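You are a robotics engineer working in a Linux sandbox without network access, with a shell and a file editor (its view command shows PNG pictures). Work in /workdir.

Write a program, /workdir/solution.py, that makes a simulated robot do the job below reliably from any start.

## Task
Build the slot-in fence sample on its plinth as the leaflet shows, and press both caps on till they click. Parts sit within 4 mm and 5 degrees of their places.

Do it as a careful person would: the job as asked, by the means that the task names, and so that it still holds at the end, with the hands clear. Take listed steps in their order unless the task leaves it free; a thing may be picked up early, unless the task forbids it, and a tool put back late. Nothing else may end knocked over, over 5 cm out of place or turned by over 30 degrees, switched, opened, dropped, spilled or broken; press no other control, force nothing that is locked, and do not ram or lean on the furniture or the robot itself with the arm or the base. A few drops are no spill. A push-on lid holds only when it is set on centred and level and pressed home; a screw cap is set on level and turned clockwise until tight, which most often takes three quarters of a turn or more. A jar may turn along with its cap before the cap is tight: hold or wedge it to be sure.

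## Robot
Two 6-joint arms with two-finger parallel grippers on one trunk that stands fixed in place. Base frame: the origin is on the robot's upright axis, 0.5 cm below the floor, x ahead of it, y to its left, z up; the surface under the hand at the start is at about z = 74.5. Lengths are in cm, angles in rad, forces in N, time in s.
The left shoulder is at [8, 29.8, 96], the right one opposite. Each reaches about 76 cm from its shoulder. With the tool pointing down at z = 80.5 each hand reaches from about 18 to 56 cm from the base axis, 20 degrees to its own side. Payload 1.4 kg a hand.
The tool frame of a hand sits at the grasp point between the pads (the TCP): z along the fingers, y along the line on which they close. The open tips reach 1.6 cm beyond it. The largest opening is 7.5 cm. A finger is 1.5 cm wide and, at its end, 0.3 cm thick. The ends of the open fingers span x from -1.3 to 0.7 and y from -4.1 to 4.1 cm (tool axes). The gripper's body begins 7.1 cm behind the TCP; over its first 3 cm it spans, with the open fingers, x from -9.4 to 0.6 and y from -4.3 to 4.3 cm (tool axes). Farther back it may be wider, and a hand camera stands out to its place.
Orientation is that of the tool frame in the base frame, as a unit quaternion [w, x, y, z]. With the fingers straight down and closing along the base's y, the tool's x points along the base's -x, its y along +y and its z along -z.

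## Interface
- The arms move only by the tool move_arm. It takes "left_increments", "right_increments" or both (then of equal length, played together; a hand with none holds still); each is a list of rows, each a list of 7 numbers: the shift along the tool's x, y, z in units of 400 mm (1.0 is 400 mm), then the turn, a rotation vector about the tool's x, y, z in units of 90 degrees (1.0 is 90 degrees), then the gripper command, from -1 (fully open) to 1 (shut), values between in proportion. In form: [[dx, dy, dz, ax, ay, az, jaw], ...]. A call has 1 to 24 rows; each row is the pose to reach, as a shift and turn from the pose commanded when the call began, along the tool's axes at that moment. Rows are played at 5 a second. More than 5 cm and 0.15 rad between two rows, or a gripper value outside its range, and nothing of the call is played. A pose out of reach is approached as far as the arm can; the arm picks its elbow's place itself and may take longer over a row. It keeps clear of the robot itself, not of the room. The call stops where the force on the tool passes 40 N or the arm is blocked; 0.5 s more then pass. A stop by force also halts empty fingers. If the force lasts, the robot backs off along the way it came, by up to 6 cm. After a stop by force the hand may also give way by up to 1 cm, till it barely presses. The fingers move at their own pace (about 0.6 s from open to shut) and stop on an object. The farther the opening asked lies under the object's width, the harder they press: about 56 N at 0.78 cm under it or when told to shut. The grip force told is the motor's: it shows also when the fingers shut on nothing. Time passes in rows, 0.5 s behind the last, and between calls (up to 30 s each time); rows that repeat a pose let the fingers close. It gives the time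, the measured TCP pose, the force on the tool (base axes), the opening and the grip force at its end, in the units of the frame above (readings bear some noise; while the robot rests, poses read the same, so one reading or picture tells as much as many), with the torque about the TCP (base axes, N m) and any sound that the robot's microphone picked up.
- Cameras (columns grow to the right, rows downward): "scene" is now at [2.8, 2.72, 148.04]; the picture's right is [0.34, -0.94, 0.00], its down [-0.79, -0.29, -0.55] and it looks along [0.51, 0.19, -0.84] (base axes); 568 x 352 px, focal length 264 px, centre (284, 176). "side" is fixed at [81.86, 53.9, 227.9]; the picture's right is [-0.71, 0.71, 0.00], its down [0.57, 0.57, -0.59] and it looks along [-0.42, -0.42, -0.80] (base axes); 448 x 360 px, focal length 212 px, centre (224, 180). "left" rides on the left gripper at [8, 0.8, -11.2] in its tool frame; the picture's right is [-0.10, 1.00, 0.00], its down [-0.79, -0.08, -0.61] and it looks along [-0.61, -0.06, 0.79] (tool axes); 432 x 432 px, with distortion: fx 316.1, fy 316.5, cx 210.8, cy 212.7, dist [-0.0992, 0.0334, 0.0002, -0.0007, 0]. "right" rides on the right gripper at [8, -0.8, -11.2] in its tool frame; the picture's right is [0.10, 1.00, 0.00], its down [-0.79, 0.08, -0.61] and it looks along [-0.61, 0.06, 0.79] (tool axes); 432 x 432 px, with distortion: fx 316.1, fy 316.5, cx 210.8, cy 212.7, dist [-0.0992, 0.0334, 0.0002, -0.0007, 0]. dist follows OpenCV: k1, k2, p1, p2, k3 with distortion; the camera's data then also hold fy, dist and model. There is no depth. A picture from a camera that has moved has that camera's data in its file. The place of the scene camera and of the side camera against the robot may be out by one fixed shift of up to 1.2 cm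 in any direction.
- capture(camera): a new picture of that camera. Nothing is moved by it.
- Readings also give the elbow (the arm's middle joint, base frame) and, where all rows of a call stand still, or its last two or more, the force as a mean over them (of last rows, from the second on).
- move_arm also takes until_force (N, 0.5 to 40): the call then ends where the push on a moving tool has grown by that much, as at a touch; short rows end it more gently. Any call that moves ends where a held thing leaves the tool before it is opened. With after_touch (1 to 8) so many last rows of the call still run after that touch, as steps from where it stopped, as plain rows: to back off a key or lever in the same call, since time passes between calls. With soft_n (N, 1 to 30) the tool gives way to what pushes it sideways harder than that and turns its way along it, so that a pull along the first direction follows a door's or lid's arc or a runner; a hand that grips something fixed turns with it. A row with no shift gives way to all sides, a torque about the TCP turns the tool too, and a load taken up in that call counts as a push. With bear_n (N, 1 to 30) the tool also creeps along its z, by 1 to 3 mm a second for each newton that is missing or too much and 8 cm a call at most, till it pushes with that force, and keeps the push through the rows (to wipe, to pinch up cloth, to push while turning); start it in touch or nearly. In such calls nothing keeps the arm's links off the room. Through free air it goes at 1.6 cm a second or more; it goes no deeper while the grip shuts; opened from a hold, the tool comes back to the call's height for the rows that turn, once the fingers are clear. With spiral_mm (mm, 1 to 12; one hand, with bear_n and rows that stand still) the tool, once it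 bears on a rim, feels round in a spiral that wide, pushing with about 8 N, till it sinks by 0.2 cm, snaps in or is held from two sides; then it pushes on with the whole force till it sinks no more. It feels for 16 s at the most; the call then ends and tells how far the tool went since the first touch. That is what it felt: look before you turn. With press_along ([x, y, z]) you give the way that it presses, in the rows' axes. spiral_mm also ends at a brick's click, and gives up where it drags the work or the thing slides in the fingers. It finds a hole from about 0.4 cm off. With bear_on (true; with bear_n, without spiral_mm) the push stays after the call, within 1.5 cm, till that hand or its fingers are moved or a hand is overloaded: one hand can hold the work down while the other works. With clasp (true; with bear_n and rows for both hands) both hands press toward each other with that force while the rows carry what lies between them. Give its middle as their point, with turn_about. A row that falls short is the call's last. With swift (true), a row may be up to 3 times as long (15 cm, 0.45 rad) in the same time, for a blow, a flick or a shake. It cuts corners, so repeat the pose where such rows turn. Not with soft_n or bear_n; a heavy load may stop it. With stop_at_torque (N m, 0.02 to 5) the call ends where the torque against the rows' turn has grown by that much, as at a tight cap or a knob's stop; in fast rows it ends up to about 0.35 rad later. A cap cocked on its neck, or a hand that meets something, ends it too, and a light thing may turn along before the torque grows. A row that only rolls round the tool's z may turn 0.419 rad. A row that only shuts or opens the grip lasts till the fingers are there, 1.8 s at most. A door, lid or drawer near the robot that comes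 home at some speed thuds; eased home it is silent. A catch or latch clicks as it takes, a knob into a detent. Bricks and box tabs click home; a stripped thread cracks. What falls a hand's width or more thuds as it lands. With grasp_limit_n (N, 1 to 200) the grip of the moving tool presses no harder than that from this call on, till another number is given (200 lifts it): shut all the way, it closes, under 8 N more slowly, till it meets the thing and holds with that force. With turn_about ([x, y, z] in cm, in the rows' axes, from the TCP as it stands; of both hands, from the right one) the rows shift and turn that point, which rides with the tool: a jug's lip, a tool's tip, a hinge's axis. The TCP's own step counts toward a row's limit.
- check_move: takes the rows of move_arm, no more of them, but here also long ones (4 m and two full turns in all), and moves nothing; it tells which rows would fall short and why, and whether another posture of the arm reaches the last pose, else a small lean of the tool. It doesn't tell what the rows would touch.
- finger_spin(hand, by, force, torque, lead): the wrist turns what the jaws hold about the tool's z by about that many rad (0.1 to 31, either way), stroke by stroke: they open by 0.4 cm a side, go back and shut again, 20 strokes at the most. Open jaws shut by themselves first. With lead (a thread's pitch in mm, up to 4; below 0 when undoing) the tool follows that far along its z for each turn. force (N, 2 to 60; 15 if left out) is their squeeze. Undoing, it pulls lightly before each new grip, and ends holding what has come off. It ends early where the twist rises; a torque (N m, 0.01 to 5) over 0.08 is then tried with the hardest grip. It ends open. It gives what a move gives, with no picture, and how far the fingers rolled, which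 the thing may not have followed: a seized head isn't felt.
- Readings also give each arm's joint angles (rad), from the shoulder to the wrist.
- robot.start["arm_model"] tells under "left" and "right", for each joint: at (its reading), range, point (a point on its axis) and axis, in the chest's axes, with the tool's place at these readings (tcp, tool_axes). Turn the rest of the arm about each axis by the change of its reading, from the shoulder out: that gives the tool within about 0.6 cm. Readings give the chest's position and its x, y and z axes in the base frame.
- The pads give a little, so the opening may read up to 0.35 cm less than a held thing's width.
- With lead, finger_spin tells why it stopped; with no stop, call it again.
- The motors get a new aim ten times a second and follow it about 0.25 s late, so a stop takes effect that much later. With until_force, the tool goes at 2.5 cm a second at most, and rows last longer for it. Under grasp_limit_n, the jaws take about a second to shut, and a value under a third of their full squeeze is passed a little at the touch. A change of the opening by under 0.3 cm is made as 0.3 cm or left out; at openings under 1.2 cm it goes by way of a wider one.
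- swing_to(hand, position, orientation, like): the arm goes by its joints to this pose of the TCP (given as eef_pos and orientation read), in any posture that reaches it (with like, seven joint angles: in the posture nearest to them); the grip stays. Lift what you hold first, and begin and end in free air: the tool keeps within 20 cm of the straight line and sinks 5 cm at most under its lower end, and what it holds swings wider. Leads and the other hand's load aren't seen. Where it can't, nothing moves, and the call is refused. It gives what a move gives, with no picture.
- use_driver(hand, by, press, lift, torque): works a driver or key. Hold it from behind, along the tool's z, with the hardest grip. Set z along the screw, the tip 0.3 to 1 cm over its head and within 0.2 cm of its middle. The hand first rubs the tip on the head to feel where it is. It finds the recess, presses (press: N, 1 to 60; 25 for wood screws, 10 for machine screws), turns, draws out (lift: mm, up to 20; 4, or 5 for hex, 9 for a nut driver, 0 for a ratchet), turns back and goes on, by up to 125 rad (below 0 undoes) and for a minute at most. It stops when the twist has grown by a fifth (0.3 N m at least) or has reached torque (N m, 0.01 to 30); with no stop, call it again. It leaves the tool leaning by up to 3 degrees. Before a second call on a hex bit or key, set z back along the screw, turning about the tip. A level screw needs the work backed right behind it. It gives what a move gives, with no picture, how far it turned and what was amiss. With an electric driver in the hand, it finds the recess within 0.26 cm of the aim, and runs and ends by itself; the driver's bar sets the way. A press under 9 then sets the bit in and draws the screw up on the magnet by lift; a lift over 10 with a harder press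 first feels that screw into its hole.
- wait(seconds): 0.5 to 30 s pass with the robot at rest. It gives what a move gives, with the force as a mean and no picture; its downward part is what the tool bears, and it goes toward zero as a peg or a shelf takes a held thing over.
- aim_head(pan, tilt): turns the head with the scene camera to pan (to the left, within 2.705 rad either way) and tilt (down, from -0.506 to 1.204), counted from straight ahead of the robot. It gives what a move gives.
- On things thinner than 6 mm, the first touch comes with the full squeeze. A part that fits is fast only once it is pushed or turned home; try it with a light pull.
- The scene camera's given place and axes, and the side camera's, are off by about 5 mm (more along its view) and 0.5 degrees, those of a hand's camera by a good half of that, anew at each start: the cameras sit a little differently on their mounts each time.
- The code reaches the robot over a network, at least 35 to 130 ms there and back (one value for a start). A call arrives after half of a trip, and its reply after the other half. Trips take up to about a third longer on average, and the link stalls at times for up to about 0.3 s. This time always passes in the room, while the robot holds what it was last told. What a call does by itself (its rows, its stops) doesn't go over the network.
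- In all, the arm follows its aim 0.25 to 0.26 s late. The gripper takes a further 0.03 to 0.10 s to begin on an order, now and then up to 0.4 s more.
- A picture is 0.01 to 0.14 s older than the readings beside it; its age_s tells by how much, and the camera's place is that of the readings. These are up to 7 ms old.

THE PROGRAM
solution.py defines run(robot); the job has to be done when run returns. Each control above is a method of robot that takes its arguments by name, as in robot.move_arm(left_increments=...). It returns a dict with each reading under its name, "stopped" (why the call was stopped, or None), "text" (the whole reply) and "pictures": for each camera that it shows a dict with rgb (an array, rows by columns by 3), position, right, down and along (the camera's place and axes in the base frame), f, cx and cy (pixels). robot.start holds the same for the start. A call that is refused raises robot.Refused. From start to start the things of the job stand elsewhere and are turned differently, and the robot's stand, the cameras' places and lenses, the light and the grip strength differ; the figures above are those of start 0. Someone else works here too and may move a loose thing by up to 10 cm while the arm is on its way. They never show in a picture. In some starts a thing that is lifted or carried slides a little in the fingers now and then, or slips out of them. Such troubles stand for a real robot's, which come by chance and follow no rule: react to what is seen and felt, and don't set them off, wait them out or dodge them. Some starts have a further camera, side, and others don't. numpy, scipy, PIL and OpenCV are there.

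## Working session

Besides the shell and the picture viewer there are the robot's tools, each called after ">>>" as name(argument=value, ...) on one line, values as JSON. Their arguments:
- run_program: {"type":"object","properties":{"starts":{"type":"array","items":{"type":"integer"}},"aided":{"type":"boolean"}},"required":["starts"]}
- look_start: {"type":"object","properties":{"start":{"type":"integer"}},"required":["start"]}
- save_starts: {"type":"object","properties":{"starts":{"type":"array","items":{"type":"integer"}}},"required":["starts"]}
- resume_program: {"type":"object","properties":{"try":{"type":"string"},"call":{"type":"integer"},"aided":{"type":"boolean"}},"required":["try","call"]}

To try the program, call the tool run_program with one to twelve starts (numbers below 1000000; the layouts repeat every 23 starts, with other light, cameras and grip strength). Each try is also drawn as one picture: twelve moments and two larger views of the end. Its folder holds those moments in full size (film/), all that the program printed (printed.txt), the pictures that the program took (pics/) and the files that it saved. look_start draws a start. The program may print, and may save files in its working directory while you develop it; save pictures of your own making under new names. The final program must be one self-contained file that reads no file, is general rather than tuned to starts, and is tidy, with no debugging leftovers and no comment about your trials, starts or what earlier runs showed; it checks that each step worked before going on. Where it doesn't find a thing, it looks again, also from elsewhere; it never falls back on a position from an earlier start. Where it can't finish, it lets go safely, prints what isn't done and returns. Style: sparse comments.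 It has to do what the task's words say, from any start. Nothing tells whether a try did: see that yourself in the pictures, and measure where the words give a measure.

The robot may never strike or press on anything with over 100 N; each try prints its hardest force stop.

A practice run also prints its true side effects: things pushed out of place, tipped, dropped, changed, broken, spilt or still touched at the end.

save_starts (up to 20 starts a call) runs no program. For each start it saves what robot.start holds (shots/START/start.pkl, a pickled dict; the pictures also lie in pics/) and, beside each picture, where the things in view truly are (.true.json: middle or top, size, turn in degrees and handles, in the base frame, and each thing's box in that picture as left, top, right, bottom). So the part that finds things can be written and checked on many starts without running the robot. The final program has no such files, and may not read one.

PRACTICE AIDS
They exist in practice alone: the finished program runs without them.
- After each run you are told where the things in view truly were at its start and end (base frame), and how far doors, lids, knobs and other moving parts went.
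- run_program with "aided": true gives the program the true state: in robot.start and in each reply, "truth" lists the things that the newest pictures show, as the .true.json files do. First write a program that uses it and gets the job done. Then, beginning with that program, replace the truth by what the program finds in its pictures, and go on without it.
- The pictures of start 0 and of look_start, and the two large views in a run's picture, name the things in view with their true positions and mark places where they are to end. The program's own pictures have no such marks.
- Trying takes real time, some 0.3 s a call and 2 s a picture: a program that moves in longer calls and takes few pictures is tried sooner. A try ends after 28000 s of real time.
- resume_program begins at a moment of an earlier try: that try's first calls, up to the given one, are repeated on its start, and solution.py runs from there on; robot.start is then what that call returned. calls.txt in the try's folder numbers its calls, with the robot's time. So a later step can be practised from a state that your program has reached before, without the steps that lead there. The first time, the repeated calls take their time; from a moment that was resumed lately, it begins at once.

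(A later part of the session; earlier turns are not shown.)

```bash
cd /workdir && cat src/d_motion.py
```

```text
# ---------------------------------------------------------------- moving

STIFFNESS = np.array([80., 80., 80., 10., 10., 10.])
FRICTION = np.array([.004, .007, .007, .009, .008, .006])
LOCAL_LAG = np.array([.0015, .002, .002, .004, .002, .002])
WEIGHTS = {'post': 2.4, 'rail': 1., 'larch': .6, 'teal': .6, 'cap': .4}
LEVERS = np.array([1., 1., .8, .5, .4, .3])
SHAKE = np.linspace([2.2, 2., -2., 3., 3., 3.], [.9, .9, -.9, 1., 1., 1.], 14) * (-1) ** np.arange(14)[:, None]


class Trouble(Exception):
    """A step did not go as it should."""


def read_pose(reply, hand):
    w, x, y, z = reply[hand + '_orientation']
    return pose(reply[hand + '_eef_pos'], Rotation.from_quat([x, y, z, w]).as_matrix())


def in_steps(hand, postures, step, swing):
    """Fills in postures between the given ones, so that the tool moves and turns by no more than this in a step."""
    out = []
    for a, b in zip(postures, postures[1:]):
        for n in itertools.count(1):
            T = tool_at(hand, np.linspace(a, b, n + 1))
            moved, turned = gap(T[:-1], T[1:])
            if moved.max() <= step and turned.max() <= swing:
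                break
        out += list(np.linspace(a, b, n + 1)[1:])
    return np.array(out)


def part_balls(thing, T, size):
    half = thing.shape.half * size
    radius = np.sort(half)[:2].mean() if thing.kind != 'cap' else half[2]
    centres = grid(*[np.linspace(-max(h - radius, 0), max(h - radius, 0), int(np.ceil(h / radius * 1.3 - .6))) for h in half])
    return np.c_[apply(T, centres), np.full(len(centres), radius * 1.15)]


def laden_balls(world, hand):
    balls, held = hand_balls(hand, world.opening[hand] if world.held(hand) else FULL_OPEN), world.held(hand)
    return np.r_[balls, part_balls(held, world.local(held), world.size)] if held else balls


class Space:
    """The room that one arm has among all that is known; `others` are postures of the other arm to keep clear of."""

    def __init__(self, world, hand, others=(), skip=(), balls=None):
        self.hand, self.table = hand, world.table
        self.balls = laden_balls(world, hand) if balls is None else balls
        self.boxes = world.fixtures + [box for t in world.known() if t not in skip and t.on not in SIDE for box in world.boxes(t)]
        self.others = [arm_balls(OTHER[hand], q, laden_balls(world, OTHER[hand])) for q in others]

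    def clearance(self, q, floor=0.):
        centres, radii = arm_balls(self.hand, q, self.balls)
        d, n = centres[..., 2] - self.table + floor, len(self.balls)
        for own in (centres[..., n:n + 3, :], radii[n]), (shoulder(self.hand)[None], 7.):
            d[..., :n] = np.minimum(d[..., :n], ball_distance(centres[..., :n, :], *own))
        for T, half in self.boxes:
            d = np.minimum(d, box_distance(centres, T, half))
        for other in self.others:
            d = np.minimum(d, ball_distance(centres, *other) - .5)
        return (d - radii).min(-1)

    def route(self, start, goal, margin, rng):
        """Postures that lead from start to goal, found by growing a tree from either end; None if there are none."""
        ends = np.array([start, goal])
        allowed = self.clearance(ends) - .1

        def free(a, b):
            Q = np.linspace(a, b, 2 + int(norm((b - a) * LEVERS) / .025))
            need = np.minimum(margin, (allowed + 4 * norm((Q[:, None] - ends) * LEVERS, axis=-1)).min(1))
            solved, room = solve(self.hand, tool_at(self.hand, Q))
            return (room > -.02).all() and abs(solved - Q).max() < .01 and (self.clearance(Q) > need).all()

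        def grow(tree, target, limit):
            way = min(tree, key=lambda way: norm((way[-1] - target) * LEVERS))
            q = way[-1] + (target - way[-1]) * min(1, limit / (norm((target - way[-1]) * LEVERS) + 1e-9))
            if free(way[-1], q):
                tree.append(way + [q])
                return tree[-1]

        if free(start, goal):
            return [start, goal]
        trees = [[start]], [[goal]]
        for k in range(900):
            target = ends[rng.integers(2)] + rng.normal(0, rng.choice([.15, .4, .8]), 6)
            near = grow(trees[k % 2], target.clip(LIMITS[:, 0] + .05, LIMITS[:, 1] - .05), .3)
            far = near and grow(trees[1 - k % 2], near[-1], 9.)
            if far:
                way = (far + near[-2::-1]) if k % 2 else (near + far[-2::-1])
                short = way[:1]
                while len(way) > 1:
                    way = way[next(j for j in range(len(way) - 1, 0, -1) if j == 1 or free(way[0], way[j])):]
                    short.append(way[0])
                return short
        return None


class Lag:
    """Learns how far each joint stays behind its command, through friction, its own weight and the load's."""

    def __init__(self):
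        ones, weights = np.ones(6), np.array(list(WEIGHTS.values()))
        self.x = np.r_[np.tile(np.r_[FRICTION, .05 * ones, 0 * ones, 0 * ones], 2), weights]
        self.P = np.diag(np.r_[np.tile(np.r_[.4 * FRICTION, .04 * ones, .03 * ones, .001 * ones], 2), .1 * weights + .4] ** 2)

    def terms(self, hand, q, way, load):
        A, first, sag = np.zeros((6, len(self.x))), 24 * (hand == 'right'), weight_torques(hand, q) / STIFFNESS
        A[:, first:first + 24] = np.hstack([np.diag(way), np.diag(way * abs(sag)), np.diag(sag), np.eye(6)])
        if load:
            A[:, 48 + list(WEIGHTS).index(load[0])] = torques(hand, q, [(6, load[1], UP)]) / STIFFNESS
        return A

    def expect(self, *case):
        return self.terms(*case) @ self.x

    def forget(self, hand):
        """Drops what held only near the posture that the arm is leaving."""
        local = np.arange(18, 24) + 24 * (hand == 'right')
        self.x[local] = self.P[local] = self.P[:, local] = 0
        self.P[local, local] = LOCAL_LAG ** 2

    def learn(self, lag, noise, joints, *case):
        A = self.terms(*case)[joints]
        miss, S = lag[joints] - A @ self.x, A @ self.P @ A.T
        S += np.diag(np.maximum(noise ** 2, miss ** 2 / 4 - S.diagonal()))
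        K = self.P @ A.T @ inv(S)
        self.x, self.P = self.x + K @ miss, self.P - K @ A @ self.P


class Body:
    """Moves the arms to true poses, allowing for their errors and for their soft, sticking joints."""

    def __init__(self, robot, world):
        self.robot, self.world, self.rng, self.lag = robot, world, np.random.default_rng(0), Lag()
        self.clicks = 0
        self.take(robot.start)
        self.aim, self.unsure = dict(world.q), set(SIDE)
        self.jaw, self.way = {hand: -1. for hand in SIDE}, {hand: np.zeros(6) for hand in SIDE}

    def take(self, reply):
        self.reply = reply
        self.clicks += any(sound in str(reply.get('heard')) for sound in ('snap', 'click'))
        for hand in SIDE:
            self.world.moved(hand, np.delete(reply[hand + '_joint angles'], 2))
            self.world.opening[hand] = reply[hand + '_opening']

    def load(self, hand):
        held = self.world.held(hand)
        return held and (held.kind, self.world.local(held)[:3, 3])

    def strain(self, hand, q, push):
        """How far the joints give when the held part, or else the fingertips, push down with this force."""
        load = self.load(hand)
        return torques(hand, q, [(6, load[1] if load else TIP * UP, -push * UP)]) / STIFFNESS if push else 0.

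    def anchor(self, hand):
        """Rows count from the commanded pose, which is not told. Commanding a pose outright makes it known."""
        if hand not in self.unsure:
            return
        q = self.world.q[hand] + self.lag.expect(hand, self.world.q[hand], np.zeros(6), self.load(hand))
        T = tool_at(hand, q)
        try:
            self.take(self.robot.swing_to(hand=hand, position=T[:3, 3].tolist(), like=np.insert(q, 2, 0).tolist(),
                                          orientation=np.roll(Rotation.from_matrix(T[:3, :3]).as_quat(), 1).tolist()))
        except self.robot.Refused:
            return
        self.aim[hand] = q
        self.unsure.discard(hand)

    def play(self, hand, aims):
        """Commands these postures row by row."""
        aims = in_steps(hand, [self.aim[hand], *aims], 4.8, .14)
        for first in range(0, len(aims), 24):
            part = aims[first:first + 24]
            D = inv(tool_at(hand, self.aim[hand])) @ tool_at(hand, part)
            rows = np.c_[D[:, :3, 3] / 40, rotvec(D[:, :3, :3]) / QUARTER, np.full(len(D), self.jaw[hand])]
            try:
                self.take(self.robot.move_arm(**{hand + '_increments': rows.tolist()}))
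            except self.robot.Refused as refusal:
                raise Trouble(f'a move was refused: {refusal}')
            self.aim[hand] = part[-1]
            if self.reply['stopped'] or any(hand + ' hand' in key for key in self.reply):
                self.aim[hand] = self.world.q[hand]
                self.unsure.add(hand)
                raise Trouble(f'the {hand} arm was stopped: ' + (self.reply['stopped'] or 'out of reach'))
            if any(self.emptied(either) for either in SIDE):
                raise Trouble('a part has slipped out')

    def emptied(self, hand):
        return self.world.held(hand) and self.world.opening[hand] < 1.

    def follow(self, hand, postures, push=None):
        """Goes through true postures, aiming each joint beyond its goal by its lag. `push`: N downward, when in touch."""
        w, load, aims = self.world, self.load(hand), []
        at, way, run = w.posture(hand), self.way[hand], np.zeros(6)
        for q, force in zip(postures, np.zeros(len(postures)) + (0. if push is None else push)):
            step = np.where(abs(q - at) > .002, q - at, 0)
            run = np.where(step * run < 0, step, run + step)
            way, at = np.where(step, np.sign(step), way), at + step
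            error = w.joint_error(hand, q) + w.get((hand, 'backlash')) * np.where(run, way - w.way[hand], 0)
            aims.append(q - error + self.lag.expect(hand, q, way, load) + self.strain(hand, q, force))
        self.way[hand] = way
        self.play(hand, aims + aims[-1:])
        w.way[hand] = np.where(abs(run) > .008, way, w.way[hand])
        if push is None and abs(run).max() > .015:
            self.lag.learn(self.aim[hand] - w.q[hand], .0045, abs(run) > .015, hand, at, way, load)

    def straight(self, hand, poses, step):
        poses, path = [self.world.frame(hand), *poses], []
        for A, B in zip(poses, poses[1:]):
            far, turned = gap(A, B)
            path += list(between(A, B, 1 + int(max(far, turned * 16) / step)))
        Q, room = solve(hand, np.array(path))
        if room.min() < -.02:
            raise Trouble('a straight move is out of reach')
        return Q

    def line(self, hand, *poses, step=1.5, push=None):
        self.follow(hand, self.straight(hand, poses, step), push)

    def settle(self, hand, T, push=None):
        """Goes to a pose close by with a fading shake, which leaves each joint in the middle of its friction."""
        w, q, load, still = self.world, self.straight(hand, [T], 9.)[-1], self.load(hand), np.zeros(6)
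        rest = self.lag.expect(hand, q, still, load)
        friction = np.maximum(self.lag.expect(hand, q, still + 1, load) - rest, FRICTION / 2)
        aim = q - w.joint_error(hand, q) + rest + self.strain(hand, q, push)
        self.way[hand] = still
        self.play(hand, [*(aim + SHAKE * friction), aim])
        if push is None:
            self.lag.learn(aim - w.q[hand], .0014, still == 0, hand, q, still, load)

    def travel(self, hand, goal, space, margin):
        """Goes round all that is in the way. False if no way is found."""
        way = space.route(self.world.posture(hand), goal, margin, self.rng)
        if way is None:
            return False
        self.anchor(hand)
        self.lag.forget(hand)
        step = 3. if self.world.held(hand) else 4.
        legs = [in_steps(hand, leg, step, step / 30) for leg in zip(way, way[1:])]
        self.follow(hand, np.concatenate([np.r_[leg, leg[-1:]] for leg in legs]))
        return True

    def spread(self, hand, width):
        """Sets the opening for the moves to come."""
        self.jaw[hand] = float(np.clip(1 - 2 * width / FULL_OPEN, -1, 1))

    def grip(self, hand, width):
        self.spread(hand, width)
        self.play(hand, [self.aim[hand]] * 2)
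        return self.world.opening[hand]
```

```bash
cd /workdir && cat src/e_skill.py src/f_find.py
```

```text
# ---------------------------------------------------------------- looking, picking up and handing over

PARKED = {'left': np.array([-1.4, -.2, 1.7, 1.2, QUARTER, 0]), 'right': np.array([-1.1, -.2, 1.7, 1.2, QUARTER, 0])}
LYING_DOUBT = np.array([.25, .25, .01, .001, .001, .03])
HELD_DOUBT = np.array([.15, .02, .15, .004, .02, .004])
SPARE = 1.8


def grips(kind, size):
    """All the ways to hold a part: tool poses in its frame, their costs, and its width between the fingers."""
    half, out = SHAPES[kind].half * size, []
    for close, enter, free in itertools.permutations(range(3)):
        if kind == 'cap' and enter == 2:
            ways = grid([1], range(-180, 180, 10), (-1.2, 0, 1.2))
        elif kind != 'cap' and free == half.argmax():
            ways = grid((1, -1), range(-50, 51, 10), (-6, -4, -2, 0, 2, 4, 6) if kind != 'post' else (0, 3, 6, 8))
        else:
            continue
        for (side, lean, along), flip in itertools.product(ways, (1, -1)):
            z, y = -side * np.eye(3)[enter], flip * np.eye(3)[close]
            pinch = along * size * np.eye(3)[free] + (half[enter] - (.7 if kind == 'cap' else .8)) * z
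            T = pose(pinch, np.c_[np.cross(y, z), y, z] @ turn(1, deg(lean))) @ pose([-.15, 0, .45 - TIP])
            cost = .3 * abs(apply(T, .7 * UP)[free]) if kind == 'cap' else .05 * abs(along) + (lean / 70) ** 2
            out.append((T, cost, 2 * half[close]))
    poses, costs, widths = map(np.array, zip(*out))
    body = hand_balls('left', 0.)[FINGER_BALLS:]
    clear = (box_distance(apply(poses, body[:, :3]), np.eye(4), half) - body[:, 3]).min(1) > 1.2
    return poses[clear], costs[clear], widths[clear]


class Worker:
    def __init__(self, robot):
        self.robot, self.rng = robot, np.random.default_rng(0)
        self.world = w = World(table=74.)
        self.body = Body(robot, w)
        for hand in SIDE:
            w.mount[hand] = inv(read_pose(robot.start, hand)) @ View(w, hand, robot.start['pictures'][hand]).given

    def picture(self, camera):
        return View(self.world, camera, self.robot.capture(camera=camera)['pictures'][camera])

    def look(self, camera, thing):
        return self.glance(camera, thing).fit(thing)

    def glance(self, camera, but=None):
        """Takes a picture and gets its bearings from the plinth and its posts."""
        w, view = self.world, self.picture(camera)
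        w.loosen(w.plinth, [.02, .02, 0, 0, 0, .0005])
        for thing in w.known('plinth') + [t for t in w.known('post') if t.on == 'plinth']:
            if thing is not but:
                view.fit(thing, least=30)
        return view

    def go(self, hand, T, margin=2.5):
        """Travels to a tool pose or a posture."""
        w, space = self.world, Space(self.world, hand, [self.world.posture(OTHER[hand])])
        q, room = w.reach(hand, T) if np.ndim(T) == 2 else (T, 1)
        if room < -.02 or space.clearance(q) < -.7 or not self.body.travel(hand, q, space, margin):
            print('go', hand, room, space.clearance(q), space.clearance(w.posture(hand)))  # DEV
            raise Trouble(f'the {hand} arm finds no free way')

    def park(self, *hands):
        for hand in hands:
            if norm(self.world.posture(hand) - PARKED[hand]) > .2:
                self.go(hand, PARKED[hand])

    def make_way(self, hand, postures):
        """Moves this arm toward its parking place till it is well clear of these postures of the other arm."""
        w = self.world
        way = np.linspace(w.posture(hand), PARKED[hand], 12)
        postures = [*np.linspace(w.posture(OTHER[hand]), postures[0], 4)[1:-1], *postures]
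        clear = (Space(w, hand, postures, skip=w.things).clearance(way, 9.) > 3.5) & (Space(w, hand).clearance(way) > 1.5)
        if not clear[0]:
            self.go(hand, way[clear.argmax()] if clear.any() else PARKED[hand])

    def viewpoints(self, hand, points, side, distance, spread=.3, margin=2.5, bonus=None, own=(), others=()):
        """Postures from which the hand's camera sees the points, best first; `side` points from them to the camera."""
        w, rng, n = self.world, self.rng, 9000
        away = unit(unit(side) + spread * rng.normal(size=(n, 3)) * rng.choice([1, 1, 2.2], (n, 1)))
        far = distance * np.exp(.2 * rng.normal(size=n))
        R = tool_axes(heading(-away), np.arccos(away[:, 2]), rng.uniform(-np.pi, np.pi, n))
        R = R @ rot([0, .3, 0] + rng.normal(size=(n, 3)) * [.25, .1, 0])
        tool = pose(points.mean(0) + far[:, None] * away - R @ w.mount[hand][:3, 3], R)
        Q, room = w.reach(hand, tool)
        p = apply(inv(tool @ w.mount[hand]), points)
        across, down = (p[..., k] / np.maximum(p[..., 2], 1) for k in (0, 1))
        inside = (abs(across) < .58) & (down > -.58) & ((down < -.17) | (abs(across) < .17) & (down < .2))
        score = 3 * inside.mean(1) - norm(away - unit(side), axis=1) / spread / 3 - abs(np.log(far / distance))
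        score += bonus(Q) if bonus else -.1 * norm((Q - w.posture(hand)) * LEVERS, axis=1)
        space, order = Space(w, hand, [w.posture(OTHER[hand]), *others]), []
        for some in np.array_split(np.argsort(-score)[room[np.argsort(-score)] > .06], 20):
            if len(order) < 40 and len(some):
                order += list(some[space.clearance(Q[some]) > margin][:40])
        screens = [(inv(w.place(t) @ pose(R=w.size * np.eye(3))), t.shape.solids) for t in w.known() if t not in own]
        screens += [(inv(T), solids) for T, solids in arm_solids(w, OTHER[hand])]
        for k in order:
            eye = apply(tool[k], w.mount[hand][:3, 3])
            hidden = np.any([crossed(apply(T, eye), apply(T, points), solids, .1) for T, solids in screens], 0)
            score[k] -= 3 * (hidden & inside[k]).mean()
        return Q[sorted(order, key=lambda k: -score[k])]

    def face(self, hand, points, side, distance, margin=2.5, **options):
        """Brings the hand's camera to where it sees the points."""
        w = self.world
        if not w.held(hand):
            self.body.spread(hand, FULL_OPEN)
        for q in self.viewpoints(hand, points, side, distance, margin=margin, **options)[:4]:
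            if self.body.travel(hand, q, Space(w, hand, [w.posture(OTHER[hand])]), margin):
                return
        raise Trouble('no place to look from')

    def calibrate(self, hand):
        """Looks at the plinth from unlike postures, which tells the errors of the arm and of its camera."""
        w, used = self.world, []

        def unlike(Q):
            return min(len(used), 1) * .8 * norm(Q[:, None] - np.array(used or [Q[0]]), axis=-1).min(1).clip(max=1.3)

        for _ in range(11):
            points = apply(w.place(w.plinth), w.size * grid((-13, 0, 13), (-4, 4), [3]))
            side = unit(shoulder(hand) - points.mean(0)) + UP
            self.face(hand, points, side, 32, margin=3. if used else 5., spread=.6 if used else .2, bonus=unlike, own=[w.plinth])
            if self.look(hand, w.plinth):
                used.append(w.posture(hand))
            if len(used) == 7:
                return self.park(hand)
        raise Trouble('the plinth is not made out by the ' + hand + ' camera')

    def rate(self, hand, thing, holds, widths, course):
        """What it costs to bring a part through these poses with each grip, the hand coming or going at the last."""
        w, tools = self.world, np.array(course)[:, None] @ holds
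        Q, room = w.reach(hand, np.r_[tools, tools[-1:] @ pose(-5 * UP)])
        room, free = room.min(0), np.zeros(len(holds))
        for width in np.unique(widths):
            some, balls = (widths == width) & (room > .03), hand_balls(hand, width + SPARE)
            balls[:, 3] += np.clip(-.1 * balls[:, 2], 0, .5)
            space = Space(w, hand, skip=[thing], balls=balls)
            free[some] = np.where(space.clearance(Q[:, some]).min(0) > .02, space.clearance(Q[:, some], 1.).min(0), 0)
        return np.where(free > .2, 4 * np.maximum(.25 - room, 0) + np.maximum(1 - free, 0), np.inf)

    def meeting(self, thing, giver, holds, widths, first, final):
        """The cheapest hand-over: its cost, the two grips, and where the part is held for it."""
        w, rng, taker, n = self.world, self.rng, OTHER[giver], 2500
        pairs = grid(*[np.argsort(cost)[:min(70, np.isfinite(cost).sum())] for cost in (first, final)]).astype(int).reshape(-1, 2)
        best, tried = (np.inf,), 0
        for a, b in sorted(pairs, key=lambda pair: first[pair[0]] + final[pair[1]]):
            if first[a] + final[b] > best[0] or tried > 40:
                break
            A, B = hand_balls(giver, widths[a] + SPARE), hand_balls(taker, widths[b] + SPARE)
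            D = pose(grid([0], [0], (0, 2, 4, 0, 0))) @ inv(holds[a]) @ holds[b] @ pose(grid([0], [0], (0, 0, 0, -2, -4)))
            apart = (ball_distance(apply(D, B[:, :3]), A[:, :3], A[:, 3]) - B[:, 3]).min()
            if apart < .8:
                continue
            tried += 1
            T = w.place(w.plinth) @ pose(rng.uniform([-15, -26, 9], [30, -13, 22], (n, 3)), Rotation.random(n, rng).as_matrix())
            (Qa, room_a), (Qb, room_b) = (w.reach(hand, np.array([T @ holds[k], T @ holds[k] @ pose(-7 * UP)]))
                                          for hand, k in ((giver, a), (taker, b)))
            room = np.minimum(room_a, room_b).min(0)
            way = norm((Qa[0] - solve(giver, w.place(thing) @ holds[a])[0]) * LEVERS, axis=1)
            cost = first[a] + final[b] + max(1.5 - apart, 0) + 3 * np.maximum(.3 - room, 0) + .3 * way
            for k in [k for k in np.argsort(cost) if room[k] > .08 and cost[k] < best[0]][:12]:
                sides = ((giver, Qa, Qb, np.r_[A, part_balls(thing, inv(holds[a]), w.size)]), (taker, Qb, Qa, B))
                bodies = [arm_balls(hand, Q[0, k], balls[FINGER_BALLS:len(B)]) for hand, Q, _, balls in sides]
                if min(Space(w, hand, skip=[thing], balls=balls).clearance(Q[:, k]).min() for hand, Q, _, balls in sides) > 2.5 \
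                        and (ball_distance(bodies[0][0], *bodies[1]) - bodies[0][1]).min() > 1.5:
                    best = cost[k], a, b, T[k]
                    break
        return best

    def take(self, thing, hand, hold, width, back, tip=np.eye(4)):
        """Closes in on a part in stages, looking at each, and grips it. `tip` is how it tips as the fingers shut."""
        w, body = self.world, self.body
        doubt = HELD_DOUBT if thing.on in SIDE else LYING_DOUBT
        body.spread(hand, FULL_OPEN)
        for stage, distance in enumerate(back):
            T = w.place(thing) @ tip @ hold @ pose(-distance * UP)
            self.go(hand, T) if stage == 0 else body.line(hand, T, step=2.5)
            body.spread(hand, width + SPARE + 2 * abs(tip[1, 2]))
            w.loosen(thing, doubt, .6 * (stage == 0))
            if not self.look(hand, thing):
                raise Trouble(f'the {thing.kind} is not where it was')
        body.line(hand, w.place(thing) @ tip @ hold, step=1.)
        at = inv(w.frame(hand)) @ w.place(thing) @ tip
        opening = body.grip(hand, 0)
        print('  took', thing.kind, hand, 'off', (hold @ at)[:3, 3], 'opening', opening, width)  # DEV
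        if not -.5 < opening - width < .25:
            raise Trouble(f'the grip missed the {thing.kind}')
        k = abs(at[1, :3]).argmax()
        at = pose(R=rot(np.cross(at[:3, k] * np.sign(at[1, k]), Y))) @ at
        w.put(thing, hand, pose(at[:3, 3] * [1, 0, 1], at[:3, :3]), [.2, .08, .2, .01, .025, .01])

    def pick(self, thing, hand, hold, width, tip):
        w, T = self.world, self.world.place(thing) @ tip @ hold
        far = np.arange(5, 14)
        Q, room = w.reach(hand, T @ pose(-far[:, None] * UP))
        last = max(np.cumprod((room > .03) & (Space(w, hand, skip=[thing]).clearance(Q) > 1)).sum() - 1, 0)
        self.make_way(OTHER[hand], [Q[last], solve(hand, T)[0]])
        self.take(thing, hand, hold, width, (far[last], 5 if thing.kind == 'post' else 4), tip)
        self.body.line(hand, shifted(w.frame(hand), 4 * UP))

    def tool_for(self, thing, T):
        return T @ inv(self.world.local(thing))

    def hand_over(self, thing, T, hold, width):
        w, giver, taker = self.world, thing.on, OTHER[thing.on]
        self.make_way(taker, [solve(giver, self.tool_for(thing, T))[0]])
        self.go(giver, self.tool_for(thing, T))
        self.take(thing, taker, hold @ pose(.4 * UP * (thing.kind != 'cap')), width, (7, 4))
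        self.body.grip(giver, w.opening[giver] + SPARE)
        self.body.line(giver, w.frame(giver) @ pose(-7 * UP))

    def fetch(self, thing, courses):
        """Gets a part into a hand that can bring it along one of the courses."""
        w, T, plans = self.world, self.world.place(thing), []
        holds, costs, widths = grips(thing.kind, w.size)
        final = {hand: costs + np.min([self.rate(hand, thing, holds, widths, c) for c in courses], 0) for hand in SIDE}
        for angle in deg([0, 10, -10, 18, -18, 26, -26, 34, -34] if thing.kind in STACK else [0]):
            if min([plan[0] for plan in plans], default=np.inf) < 1.7 + 4 * abs(angle):
                break
            tip, shallow = pose(R=turn(0, angle)), holds @ pose(-3.2 * angle ** 2 * UP)
            tip[:3, 3] = T[2, :3] * ((abs((T @ tip)[2, :3]) - abs(T[2, :3])) @ thing.shape.half) * w.size
            for hand in SIDE:
                first = self.rate(hand, thing, shallow, widths + 2 * abs(tip[1, 2]), [shifted(T @ tip, 4 * UP), T @ tip])
                first += costs + 4 * abs(angle)
                a = (first + final[hand]).argmin()
                plan = first[a] + final[hand][a], a, None, None
                if plan[0] > 2:
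                    plan = min(plan, self.meeting(thing, hand, holds, widths, first + 1, final[OTHER[hand]]), key=lambda p: p[0])
                if plan[0] < np.inf:
                    plans.append((*plan, (hand, shallow[plan[1]], widths[plan[1]], tip)))
        if not plans:
            raise Trouble('no way to take it')
        cost, a, b, place, how = min(plans, key=lambda plan: plan[0])
        print('fetch', thing.kind, T[:3, 3], 'cost %.2f' % cost, how[0], 'tip %.0f' % np.degrees(np.arcsin(how[3][1, 2])), None if b is None else place[:3, 3])  # DEV
        self.pick(thing, *how)
        if b is not None:
            self.hand_over(thing, place, holds[b], widths[b])

    def best_course(self, thing, courses):
        w = self.world
        costs = [self.rate(thing.on, thing, inv(w.local(thing))[None], np.array([w.opening[thing.on] - 1]), c)[0] for c in courses]
        return int(np.argmin(costs))


# ---------------------------------------------------------------- keeping track of the parts

WORKPLACE = np.array([50., 10.])
SWEEP = grid((48, 28, 66), (35, -15, 10, 55))


def nearer_hand(point):
    return 'left' if point[1] > 5 else 'right'


class Keeper(Worker):
    def __init__(self, robot):
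        super().__init__(robot)
        self.ruled_out = []

    def loose(self, kind=None):
        return [t for t in self.world.known(kind) if t.on == 'table']

    def missing(self, kind=None):
        return [t for t in self.world.things if not t.on and kind in (None, t.kind)]

    def seek(self, view):
        """Searches a picture for all that is missing."""
        w, search = self.world, Search(view)
        for kind in ('plinth', 'post', 'teal', 'larch', 'cap', 'rail'):
            centre = w.place(w.plinth)[:2, 3] if w.plinth.on else WORKPLACE
            for T in search.candidates(kind, centre, 55) if self.missing(kind) else ():
                if any((camera, k) == (view.camera, kind) and norm(p - T[:3, 3]) < 3 for camera, k, p in self.ruled_out):
                    continue
                thing = self.missing(kind)[0]
                if view.identify(thing, T):
                    search.cover(inv(view.seen_as(thing)), thing.shape.solids)
                print('  seek', kind, T[:3, 3], '%.2f' % search.score, thing.on, thing.on and w.place(thing)[2, :3])  # DEV
                if not self.missing(kind):
                    break
            if not w.plinth.on:
                return
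            if kind == 'post':
                w.fixtures += [search.leaflet()] if len(w.fixtures) < 3 else []
                T, half = w.fixtures[2]
                search.cover(inv(T) @ view.eye(), [faces(CORNERS * half)])

    def survey(self):
        """With the arms out of the way, checks that nothing has been moved, and looks for whatever has."""
        w = self.world
        self.park(*SIDE)
        view, belief = self.picture('scene'), (w.x, w.P)
        for thing in self.loose():
            w.P = w.P.copy()
            w.loosen(thing, LYING_DOUBT * [1, 1, 1, 1, 1, .5])
            gone = view.fit(thing, least=12) is False
            w.x, w.P = belief
            if gone:
                print('GONE', thing.kind, w.place(thing)[:3, 3])  # DEV
                thing.on = None
        if self.missing():
            self.seek(view)

    def sweep(self):
        """Looks over the table with the hands' cameras, from above all that may stand there, till nothing is missing."""
        w = self.world
        for x, y in SWEEP:
            hand, points = nearer_hand((x, y)), grid((x - 9, x + 9), (y - 14, y, y + 14), [w.table])
            if not self.missing() or w.held(hand):
                continue
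            self.park(OTHER[hand])
            self.face(hand, points, unit(shoulder(hand) - points.mean(0)) + 1.5 * UP, 42, margin=4.,
                      bonus=lambda Q: .3 * np.minimum(tool_at(hand, Q)[:, 2, 3] - w.table - 28, 0))
            self.seek(self.glance(hand))

    def inspect(self, thing):
        """Finds a loose part afresh from close by, and checks its neighbours."""
        w, T = self.world, self.world.place(thing)
        hand, half = nearer_hand(T[:3, 3]), thing.shape.half * w.size
        side = unit(shoulder(hand) - T[:3, 3]) + UP
        self.face(hand, apply(T, CORNERS * (half + 1.5)), side, 20 + half.max(), own=[thing], spread=.25)
        view, thing.on = self.glance(hand), None
        if not any(view.identify(thing, T) for T in Search(view).candidates(thing.kind, T[:3, 3], 5)):
            self.ruled_out.append((thing.found_by, thing.kind, T[:3, 3]))
            self.seek(view)
            raise Trouble(f'the {thing.kind} is not where it was thought')
        print('inspect', thing.kind, off(self, thing, T), getattr(view, 'groove', ''))  # DEV
        for other in self.loose():
            if other not in (thing, w.plinth):
                view.fit(other, need=.65, least=30)

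    def put_down(self, thing):
        """Lays a held part on a free spot before the plinth."""
        w, rng, hand, n = self.world, self.rng, thing.on, 3000
        R = turn(2, rng.uniform(-np.pi, np.pi, n)) @ turn(0, rng.integers(4, size=n) * QUARTER * (thing.kind in STACK))
        T = pose(apply(w.place(w.plinth), rng.uniform([-25, -26, 0], [32, -11, 0], (n, 3))), R)
        T[:, 2, 3] += abs(R[:, 2]) @ thing.shape.half * w.size
        Q, room = w.reach(hand, self.tool_for(thing, np.array([T, shifted(T, 6 * UP)])))
        space = Space(w, hand, balls=np.r_[laden_balls(w, hand), hand_balls(hand, w.opening[hand] + SPARE)])
        score = np.minimum(space.clearance(Q[0], 5.), 3) + 10 * np.minimum(room.min(0), .3) + .5 * abs(R[:, 2, 2])
        score -= 5 * (Space(w, hand, balls=hand_balls(hand, w.opening[hand] + SPARE)).clearance(Q[0]) < 0)
        T = T[score.argmax()]
        self.park(OTHER[hand])
        self.go(hand, self.tool_for(thing, shifted(T, 4 * UP)), 1.5)
        self.body.line(hand, self.tool_for(thing, T), step=.8, push=1.5)
        w.put_on_table(thing, T, .5, .1)
        self.let_go(hand)

    def let_go(self, hand):
        w, T = self.world, self.world.frame(hand)
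        self.body.grip(hand, w.opening[hand] + SPARE)
        ways = [T @ pose(-6 * UP), T @ pose(-4 * UP), shifted(T, 4 * UP)]
        self.body.line(hand, next((way for way in ways if w.reach(hand, way)[1] > 0), T), step=2.)

    def recover(self):
        """After a mishap, finds out what the hands still hold and draws them clear."""
        w, body = self.world, self.body
        body.take(self.robot.wait(seconds=1.5))
        for hand in SIDE:
            if body.emptied(hand):
                w.held(hand).on = None
        for hand in sorted(SIDE, key=lambda hand: bool(w.held(hand))):
            body.anchor(hand)
            if not w.held(hand) and Space(w, hand, [w.posture(OTHER[hand])]).clearance(w.posture(hand)) < 2:
                self.let_go(hand)
            T = w.frame(hand)
            for height in np.arange(1.3, 25, 1.3):
                if not w.held(hand) or Space(w, hand).clearance(w.posture(hand)) > .7:
                    break
                body.settle(hand, shifted(T, height * UP), push=0.)
```

```bash
cd /workdir && cat src/g_job.py src/z_dev.py src/x3.py src/x6.py src/x7.py src/x8.py
```

```text
# ---------------------------------------------------------------- the job

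POST_MIDDLE = SOCKET_FLOOR + POST_LENGTH / 2
HEIGHTS = np.array([BAR_THICK if kind == 'rail' else SLAT_HEIGHT for kind in STACK])
LEVELS = SOCKET_FLOOR + FOOT + np.cumsum(HEIGHTS) - HEIGHTS / 2
CAP_LEVEL = POST_TOP - CAP_DEPTH + CAP_HEIGHT / 2
# Ways in. Each row: tilt along and across the plinth (degrees), the low corner's shift toward its two walls, its depth.
POST_ENTRY = [(9, 9, -.5, -.5, -.8), (9, 9, -.5, -.5, .7), (9, 9, .6, .6, .9), (4, 4, .6, .6, 1.1), (0, 0, .5, .5, 1.3),
              (0, 0, 0, 0, 2.6)]
BAR_ENTRY = [(5, 22, -.25, -.7, -.8), (5, 22, -.25, -.7, .8), (5, 22, .25, -.7, .8), (0, 22, .25, -.7, .8),
             (0, 22, 0, .45, .8), (0, 14, 0, .55, .8), (0, 0, 0, .55, 1.), (0, 0, 0, 0, 1.4)]
CAP_ENTRY = [(9, 9, -.5, -.5, -.7), (9, 9, -.5, -.5, .6), (9, 9, .5, .5, .7), (4, 4, .5, .5, .7), (0, 0, .5, .5, .7),
             (0, 0, 0, 0, .7)]
GENTLY = .8


class Fitting:
    """A way into a close fit: tilted, so that one corner dips in first, leans on its walls and guides the rest."""

    def __init__(self, world, kind, mouth, spin, low):
        self.world, self.kind, self.mouth, self.spin, self.low = world, kind, mouth, pose(R=spin), np.array([*low, 0.])
        self.entry = {'post': POST_ENTRY, 'cap': CAP_ENTRY}.get(kind, BAR_ENTRY)

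    def at(self, pitch=0., roll=0., along=0., across=0., depth=0.):
        half = (SHAPES[self.kind].half + BEVEL * (self.kind != 'cap')) * self.world.size
        corner, shift = self.low * half, self.low * [along, across, 0] * (-1 if self.kind == 'cap' else 1)
        lean = turn(1, deg(pitch) * self.low[0]) @ turn(0, -deg(roll) * self.low[1])
        return self.mouth() @ pose(corner + shift - depth * UP, lean) @ pose(half * UP - corner) @ self.spin

    def above(self, height=0.):
        return shifted(self.at(*self.entry[0]), height * UP)


class Builder(Worker):
    def posts(self):
        return sorted([t for t in self.world.known('post') if t.on == 'plinth'], key=lambda t: t.scaled[0])

    def slot(self, level):
        """The pose midway between the posts at a height."""
        w = self.world
        a, b = (apply(w.place(post), w.size * (level - POST_MIDDLE) * UP) for post in self.posts())
        return pose((a + b) / 2, turn(2, heading(b - a)))

    def bring(self, thing, fittings, depths):
        """Fetches a part and holds it over its place. Gives the fitting chosen, and the arm's postures along it."""
        w = self.world
        courses = [[f.above(1.7), f.at(*f.entry[1])] + [f.at(depth=d) for d in depths] for f in fittings]
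        if thing.on not in SIDE:
            self.fetch(thing, courses)
        k = self.best_course(thing, courses)
        ahead = [solve(thing.on, self.tool_for(thing, T))[0] for T in courses[k]]
        self.make_way(OTHER[thing.on], ahead)
        self.go(thing.on, ahead[0], 1.5)
        self.body.line(thing.on, self.tool_for(thing, fittings[k].above(.5)))
        print('low', fittings[k].low, 'grip', thing.on, inv(w.local(thing))[:3, 2:].T.ravel())  # DEV
        return fittings[k], ahead

    def watch(self, thing, fitting, views, ahead):
        """Has both hands' cameras tell where the part is over its place."""
        w, hand, eye = self.world, thing.on, OTHER[thing.on]
        w.loosen(thing, HELD_DOUBT, .4)
        for post in self.posts():
            w.doubt(post.slot, [.03, .03, .001, .003, .003, .008])
        before = inv(fitting.mouth()) @ w.place(thing)  # DEV
        for points, side, distance in views:
            self.face(eye, apply(fitting.mouth(), points * w.size), fitting.mouth()[:3, :3] @ side, distance,
                      spread=.25, own=[thing, w.plinth, *self.posts()], others=ahead)
            self.look(eye, thing)
            print('  obs', off(self, thing, fitting.mouth() @ before)); before = inv(fitting.mouth()) @ w.place(thing)  # DEV

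    def enter(self, thing, fitting):
        """Eases a part in. Gives how deep it got."""
        w, hand = self.world, thing.on
        path = [self.tool_for(thing, fitting.at(*row)) for row in fitting.entry for _ in range(2)]
        self.body.line(hand, path[0], step=.6)
        self.body.line(hand, *path[2:], step=.6, push=GENTLY)
        return -(inv(fitting.at()) @ w.place(thing))[2, 3]

    def withdraw(self, thing, fitting, depth):
        """Lifts a part off in short steps with a shake, so that no post is drawn along."""
        for depth in np.linspace(depth, -1.3, 2 + int((depth + 1.3) / 1.2))[1:]:
            self.body.settle(thing.on, self.tool_for(thing, fitting.at(depth=depth)), push=0.)

    def insert(self, thing, fittings, depths, views, need):
        for _ in range(3):
            fitting, ahead = self.bring(thing, fittings, depths)
            self.watch(thing, fitting, views(SIDE[OTHER[thing.on]]), ahead)
            practise(self, thing, fitting)  # DEV
            depth = self.enter(thing, fitting)
            print('DEPTH', depth, off(self, thing, fitting.at()))  # DEV
            if depth > need:
                return fitting
            self.look(OTHER[thing.on], thing)  # DEV
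            self.withdraw(thing, fitting, depth)
        raise Trouble(f'the {thing.kind} does not go in')

    def set_post(self, end):
        w, body = self.world, self.body
        post = w.held('left') or w.held('right') or max([t for t in w.known('post') if t.on == 'table'], key=lambda t: end * (inv(w.place(w.plinth)) @ w.place(t))[0, 3])

        def mouth():
            return w.place(w.plinth) @ pose(w.size * np.array([end * SOCKET_X, 0, SOCKET_TOP]))

        def views(eye):
            points = grid((-2, 2), (-2, 2), (-2, 2, 6))
            return [(points, [-.7 * eye, -.7, .6], 21)]

        depth = w.size * (SOCKET_TOP - SOCKET_FLOOR)
        fittings = [Fitting(w, 'post', mouth, turn(2, spin), low) for spin in (0, np.pi) for low in grid((1, -1), (1, -1))]
        fitting, hand = self.insert(post, fittings, [depth], views, 2.), post.on
        print('down', off(self, post, fitting.at(depth=depth)))  # DEV
        T = w.frame(hand)
        w.put(post, 'plinth', fitting.spin, [.05, .05, .03, .003, .003, .012], [end * SOCKET_X, 0, POST_MIDDLE])
        body.spread(hand, w.opening[hand] + SPARE)
        body.line(hand, T, T, T, T @ pose(-7 * UP))
        self.look(OTHER[hand], post)
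        print('end', near(self, post))  # DEV

    def slide_in(self, level):
        w, body, kind = self.world, self.body, STACK[level]
        bar = w.held('left') or w.held('right') or min([t for t in w.known(kind) if t.on == 'table'], key=lambda t: w.place(t)[0, 3])

        def views(eye):
            return [(grid(-eye * np.array([12, 9, -9]), (-2, 2), (-2, 2)), [-eye, 0, .7], 27)]

        depth = w.size * (POST_TOP + HEIGHTS[level] / 2 - LEVELS[level])
        fittings = [Fitting(w, kind, lambda: self.slot(POST_TOP), turn(2, spin), low) for spin in (0, np.pi) for low in grid((1, -1), (1, -1))]
        fitting, hand = self.insert(bar, fittings, np.linspace(0, depth - 2.2, 3), views, .7), bar.on
        body.line(hand, self.tool_for(bar, shifted(self.slot(LEVELS[level]), 1.2 * UP) @ fitting.spin), step=1.1, push=GENTLY / 2)
        print('down', off(self, bar, fitting.at(depth=depth - 1.2)), body.reply[hand + '_wrist_force'])  # DEV
        T = w.frame(hand)
        body.grip(hand, w.opening[hand] + .7)
        w.put(bar, 'plinth', fitting.spin, [.1, .07, .1, .02, .003, .004], LEVELS[level] * UP)
        body.line(hand, T @ pose(-6 * UP))
        self.look(hand, bar)
        print('end', off(self, bar, fitting.at(depth=depth)), near(self, bar), truths(self, 'post'))  # DEV

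    def press_cap(self, end):
        w, body, post = self.world, self.body, self.posts()[end > 0]
        cap = w.held('left') or w.held('right') or max([t for t in w.known('cap') if t.on == 'table'], key=lambda t: end * (inv(w.place(w.plinth)) @ w.place(t))[0, 3])

        def mouth():
            return w.place(post) @ pose(w.size * POST_LENGTH / 2 * UP) @ inv(post.at)

        def views(eye):
            points = grid((-2.5, 2.5), (-2.5, 2.5), (-4, 0, 2))
            return [(points, [-eye, -.2, .3], 17), (points, [0, -1, .3], 17)]

        fittings = [Fitting(w, 'cap', mouth, turn(2, k * QUARTER), low) for k in range(4) for low in grid((1, -1), (1, -1))]
        fitting, hand = self.insert(cap, fittings, [w.size * CAP_DEPTH], views, .2), cap.on
        checkpoint(self, 'capon%d' % end)  # DEV
        T = self.tool_for(cap, fitting.at(depth=w.size * CAP_DEPTH))
        for force in (0, 5, 10, 15, 20, 25, 30):
            body.follow(hand, [solve(hand, T)[0]] * 3, push=np.linspace(max(force - 5, 0), force, 4)[1:])
            text = body.reply['text'].split('head pan')[1]
            self.look(OTHER[hand], cap)
            print(force, off(self, cap, fitting.at()), near(self, cap), body.reply[hand + '_wrist_force'], text)  # DEV
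        body.follow(hand, [solve(hand, T)[0]] * 6, push=np.linspace(25, 0, 6))
        body.follow(hand, [solve(hand, T)[0]] * 2, push=-1.5)
        self.look(OTHER[hand], cap)
        print('pull', off(self, cap, fitting.at()), near(self, cap), body.reply[hand + '_wrist_force'])  # DEV
        w.put(cap, 'plinth', fitting.spin, [.15, .15, .1, .01, .01, .02], [end * SOCKET_X, 0, CAP_LEVEL])
        body.spread(hand, w.opening[hand] + SPARE)
        body.line(hand, T, T, T, T @ pose(-7 * UP))
        self.look(OTHER[hand], cap)
        print('end', off(self, cap, fitting.at()), near(self, cap), truths(self, 'post'), truths(self, 'plinth'))  # DEV
import pickle, copy, time, traceback
KIND={'fence plinth':'plinth','grooved post':'post','fence rail':'rail','larch slat':'larch','teal slat':'teal','pyramid cap':'cap'}
np.set_printoptions(precision=2,suppress=True,linewidth=220)
LOG=dict(looks=[],moves=[])
say=print; DEVF=open('dev.txt','w')
def print(*a,**k): say(*a,file=DEVF,flush=True)
class Spy:
    def __init__(s,robot): s.r=robot; s.start=robot.start; s.Refused=robot.Refused; s.n=0; s.truth=[]
    def __getattr__(s,name):
        def call(**kw):
            r=getattr(s.r,name)(**kw); s.n+=1
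            if r.get('truth'): s.truth=r['truth']
            odd={k:v for k,v in r.items() if ' hand' in k or 'sound' in k or 'hear' in k}
            if r.get('stopped') or odd: print('   !',s.n,r.get('stopped'),odd)
            return r
        return call
_match=View.match
def match(s,thing,edges,*args):
    s.last=None; ok=_match(s,thing,edges,*args); a=s.last
    if a and hasattr(s,'fits'):
        s.fits.append((ok,{k:v for k,v in a.items() if k in('u','agree','found')})); s.notes.append('%s%s n%d s%.1f %.2f z%.0f'%('+' if (edges&thing.shape.ends).any() else '| '+thing.kind,'' if ok else '!',len(a['u']),a['sigma'],a['support'],a['z']))
    return ok
View.match=match
_picture=Worker.picture
def picture(s,camera):
    pic=s.robot.capture(camera=camera)['pictures'][camera]; v=View(s.world,camera,pic); v.fits=[]; v.notes=[]
    LOG['looks'].append(dict(n=s.robot.n,cam=camera,pic={**pic,'rgb':cv2.imencode('.jpg',pic['rgb'],[cv2.IMWRITE_JPEG_QUALITY,96,cv2.IMWRITE_JPEG_SAMPLING_FACTOR,cv2.IMWRITE_JPEG_SAMPLING_FACTOR_444])[1]},world=__import__('zlib').compress(pickle.dumps(state(s.world)),1),fits=v.fits,notes=v.notes,truth=s.robot.truth))
    return v
Worker.picture=picture
def state(w): return dict(x=w.x,L=np.linalg.cholesky(w.P+1e-14*np.eye(len(w.x))).astype(np.float32),q=w.q,way=w.way,opening=w.opening,mount=w.mount,fixtures=w.fixtures,things=[{k:v for k,v in t.__dict__.items() if k!='shape'} for t in w.things])
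def restore(w,d):
    for k,v in d.items():
        if k!='things': setattr(w,k,v)
    w.P=w.L.astype(float)@w.L.T.astype(float)
    for t,e in zip(w.things,d['things']): t.__dict__.update(e)
    return w
_look=Worker.look
def look(s,camera,*things):
    out=_look(s,camera,*things); print('  look',len(LOG['looks'])-1,'@',s.robot.n,camera[0],' '.join(LOG['looks'][-1]['notes'])); return out
Worker.look=look
_play=Body.play
def play(s,hand,aims,**kw):
    q0=s.world.q[hand]; a0=s.aim[hand]
    try: _play(s,hand,aims,**kw)
    finally: LOG['moves'].append(dict(n=s.robot.n,h=hand,q0=q0,a0=a0,aims=np.array(aims),q=s.world.q[hand],way=s.way[hand],F=s.reply[hand+'_wrist_force'],kw=kw,op=s.world.opening[hand],expect=s.lag.expect(hand,s.world.posture(hand),s.way[hand],s.load(hand)),clock=s.reply['clock']))
Body.play=play
def save(job):
    pickle.dump(LOG,open('log.pkl','wb'))
T0=time.time()
def checkpoint(job,name):
    b=job.body
    pickle.dump(dict(world=state(job.world),body=dict(aim=b.aim,jaw=b.jaw,way=b.way,unsure=b.unsure),lag=b.lag.__dict__,n=job.robot.n,name=name),open(name+'.pkl','wb')); print('CHECKPOINT',name,job.robot.n,'clock',b.reply['clock'],'real %.0f'%(time.time()-T0))
def resume(job):
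    if 'SAVED' not in globals(): return None
    import base64,zlib
    d=pickle.loads(zlib.decompress(base64.b64decode(SAVED))); restore(job.world,d['world']); job.body.__dict__.update(d['body']); job.body.lag.__dict__.update(d['lag']); job.robot.n=d['n']
    return d['name']
def from_truth(job):
    w=job.world; job.park('left','right'); job.picture('scene')
    for t in job.robot.truth:
        k=KIND.get(t['name'])
        if k: w.put_on_table([a for a in w.things if a.kind==k and not a.on][0],pose(t['centre'],turn(2,deg(t['yaw']))),.3,.02)
        if 'leaflet' in t['name']: w.fixtures.append((pose(t['centre'],turn(2,deg(t['yaw']))@turn(0,-.61))@pose([0,5,0]),np.array([t['size'][0]/2,5.3,t['size'][2]*.62])))
    job.look('scene',w.plinth)
def off(job,thing,T):
    D=inv(T)@job.world.place(thing); return 'off mm %s deg %s'%(10*D[:3,3],np.degrees(rotvec(D[:3,:3])))
def near(job,thing):
    p=job.world.place(thing)[:3,3]; c=[t for t in job.robot.truth if KIND.get(t['name'])==thing.kind]
    if not c: return ''
    t=min(c,key=lambda t:norm(p-t['centre'])); return 'true %s y%s t%s'%(t['centre'],t['yaw'],t['tilt'])
def truths(job,kind):
    return [(t['centre'],t['yaw'],t['tilt'],t['foot_top_z']) for t in job.robot.truth if KIND.get(t['name'])==kind]
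def run(robot):
    spy=Spy(robot)
    if 'SAVED' in globals(): spy.start={**robot.start,'pictures':{h:dict(right=X,down=Y,along=UP,position=X,f=1,cx=0,cy=0,rgb=np.ones((9,9,3))) for h in SIDE}}
    job=Builder(spy)
    try: experiment(job)
    except Exception as e: traceback.print_exc(file=DEVF); DEVF.flush(); say('EXC',repr(e))
    save(job)
REPEAT={}
def practise(job,thing,f):
    w,body,hand=job.world,job.body,thing.on; mouth=f.mouth; n=REPEAT[thing.kind].pop(0) if REPEAT.get(thing.kind) else 0
    for k in range(n):
        err=job.rng.uniform(-1,1,6)*[.25,.25,.3,.015,.015,.015]; f.mouth=lambda:mouth()@twist(err)
        try: job.enter(thing,f)
        except Trouble as e: print(e)
        f.mouth=mouth
        print(' try',k,'err',np.round(err*[10,10,10,57,57,57],1),off(job,thing,f.at()))
        if thing.kind=='cap' or (inv(f.at())@w.place(thing))[2,3]>-.7: w.loosen(thing,HELD_DOUBT/2,.1); job.look(OTHER[hand],thing); print('     seen',off(job,thing,f.at()))
        job.withdraw(thing,f,-(inv(f.at())@w.place(thing))[2,3]); body.line(hand,job.tool_for(thing,f.above(1.5)),job.tool_for(thing,f.above(.5)),step=1.)
        if k%3==2: before=w.place(thing); w.loosen(thing,HELD_DOUBT,.2); job.look(OTHER[hand],thing); print('     moved',off(job,thing,before))
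REPEAT={'post':[9,9],'rail':[9,6],'cap':[9,9]}
def experiment(job):
    w,body=job.world,job.body
    if not resume(job):
        from_truth(job)
        for h in SIDE: job.calibrate(h)
        print('size',w.size,'table',w.table); checkpoint(job,'cal')
    for sx in (-1,1)[len(job.posts()):]:
        job.set_post(sx); checkpoint(job,'post%d'%sx)
    for level in range(sum(t.on=='plinth' and t.kind in STACK for t in w.things),7):
        job.slide_in(level); checkpoint(job,'bar%d'%level)
    for sx in (-1,1):
        job.press_cap(sx); checkpoint(job,'cap%d'%sx)
    print('lag',body.lag.x[:48].reshape(8,6)*1000,body.lag.x[48:])
REPEAT={'cap':[6,6],'post':[3,3]}
def experiment(job):
    w,body=job.world,job.body
    resume(job)
    for sx in (-1,1)[len(job.posts()):]:
        job.set_post(sx); checkpoint(job,'post%d'%sx)
    for sx in (-1,1):
        job.press_cap(sx); checkpoint(job,'cap%d'%sx)
def experiment(job):
    w,body=job.world,job.body
    resume(job)
    Q=[[0.3,1.35,0.73,0.26,0.38,1.1],[0.94,0.63,1.31,0.09,1.34,-1.71],[0.4,0.91,1.57,-0.25,0.9,1.28],[0.48,0.59,1.17,0.38,0.8,-1.07],[0.77,1.16,1.1,-0.15,1.02,1.94],[0.68,0.26,2.02,-0.33,1.74,1.41],[0.94,0.63,1.31,0.09,1.34,-1.71],[0.3,1.35,0.73,0.26,0.38,1.1]]
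    for q in Q:
        q=np.array(q); job.go('right',q+w.joint_error('right',q)); q0=w.q['right']; m=LOG['moves'][-1]; print('res',np.round(1000*(m['aims'][-1]-m['q']-m['expect'])))
        for k in range(5):
            v=job.picture('right'); x,P=w.x.copy(),w.P.copy(); t=w.plinth; e,pts,u0,n,_=v.marks(t,v.seen_as(t),v.screens(t))
            w.doubt(w.slots['right','camera'],[.3,.3,.3,.02,.02,.02]); ok=v.fit(t); du=v.pixels(v.seen_as(t),pts)-u0; w.x,w.P=x,P
            print('   ',k,ok,du.mean(0),np.round(1000*(w.q['right']-q0)),w.way['right'])
            if k in (1,2): body.take(job.robot.wait(seconds=.5))
            if k==3: body.settle('right',w.frame('right'))
def experiment(job):
    w,body=job.world,job.body
    from_truth(job)
    for h in SIDE: job.calibrate(h)
    print('size',w.size,'table',w.table); checkpoint(job,'cal')
    job.look('scene',*w.things)
    P=w.place(w.plinth)
    for h,x,y in (('left',-27,5),('left',-20,-18),('right',27,5),('right',20,-18),('right',0,-15)):
        pts=apply(P,grid((x-10,x,x+10),(y-9,y,y+9),[1]))
        if h=='right': job.park('left')
        job.face(h,pts,unit(shoulder(h)-pts.mean(0))+1.2*UP,38,spread=.2,margin=4)
        job.look(h,*w.things)
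    print('real',time.time()-T0)
```

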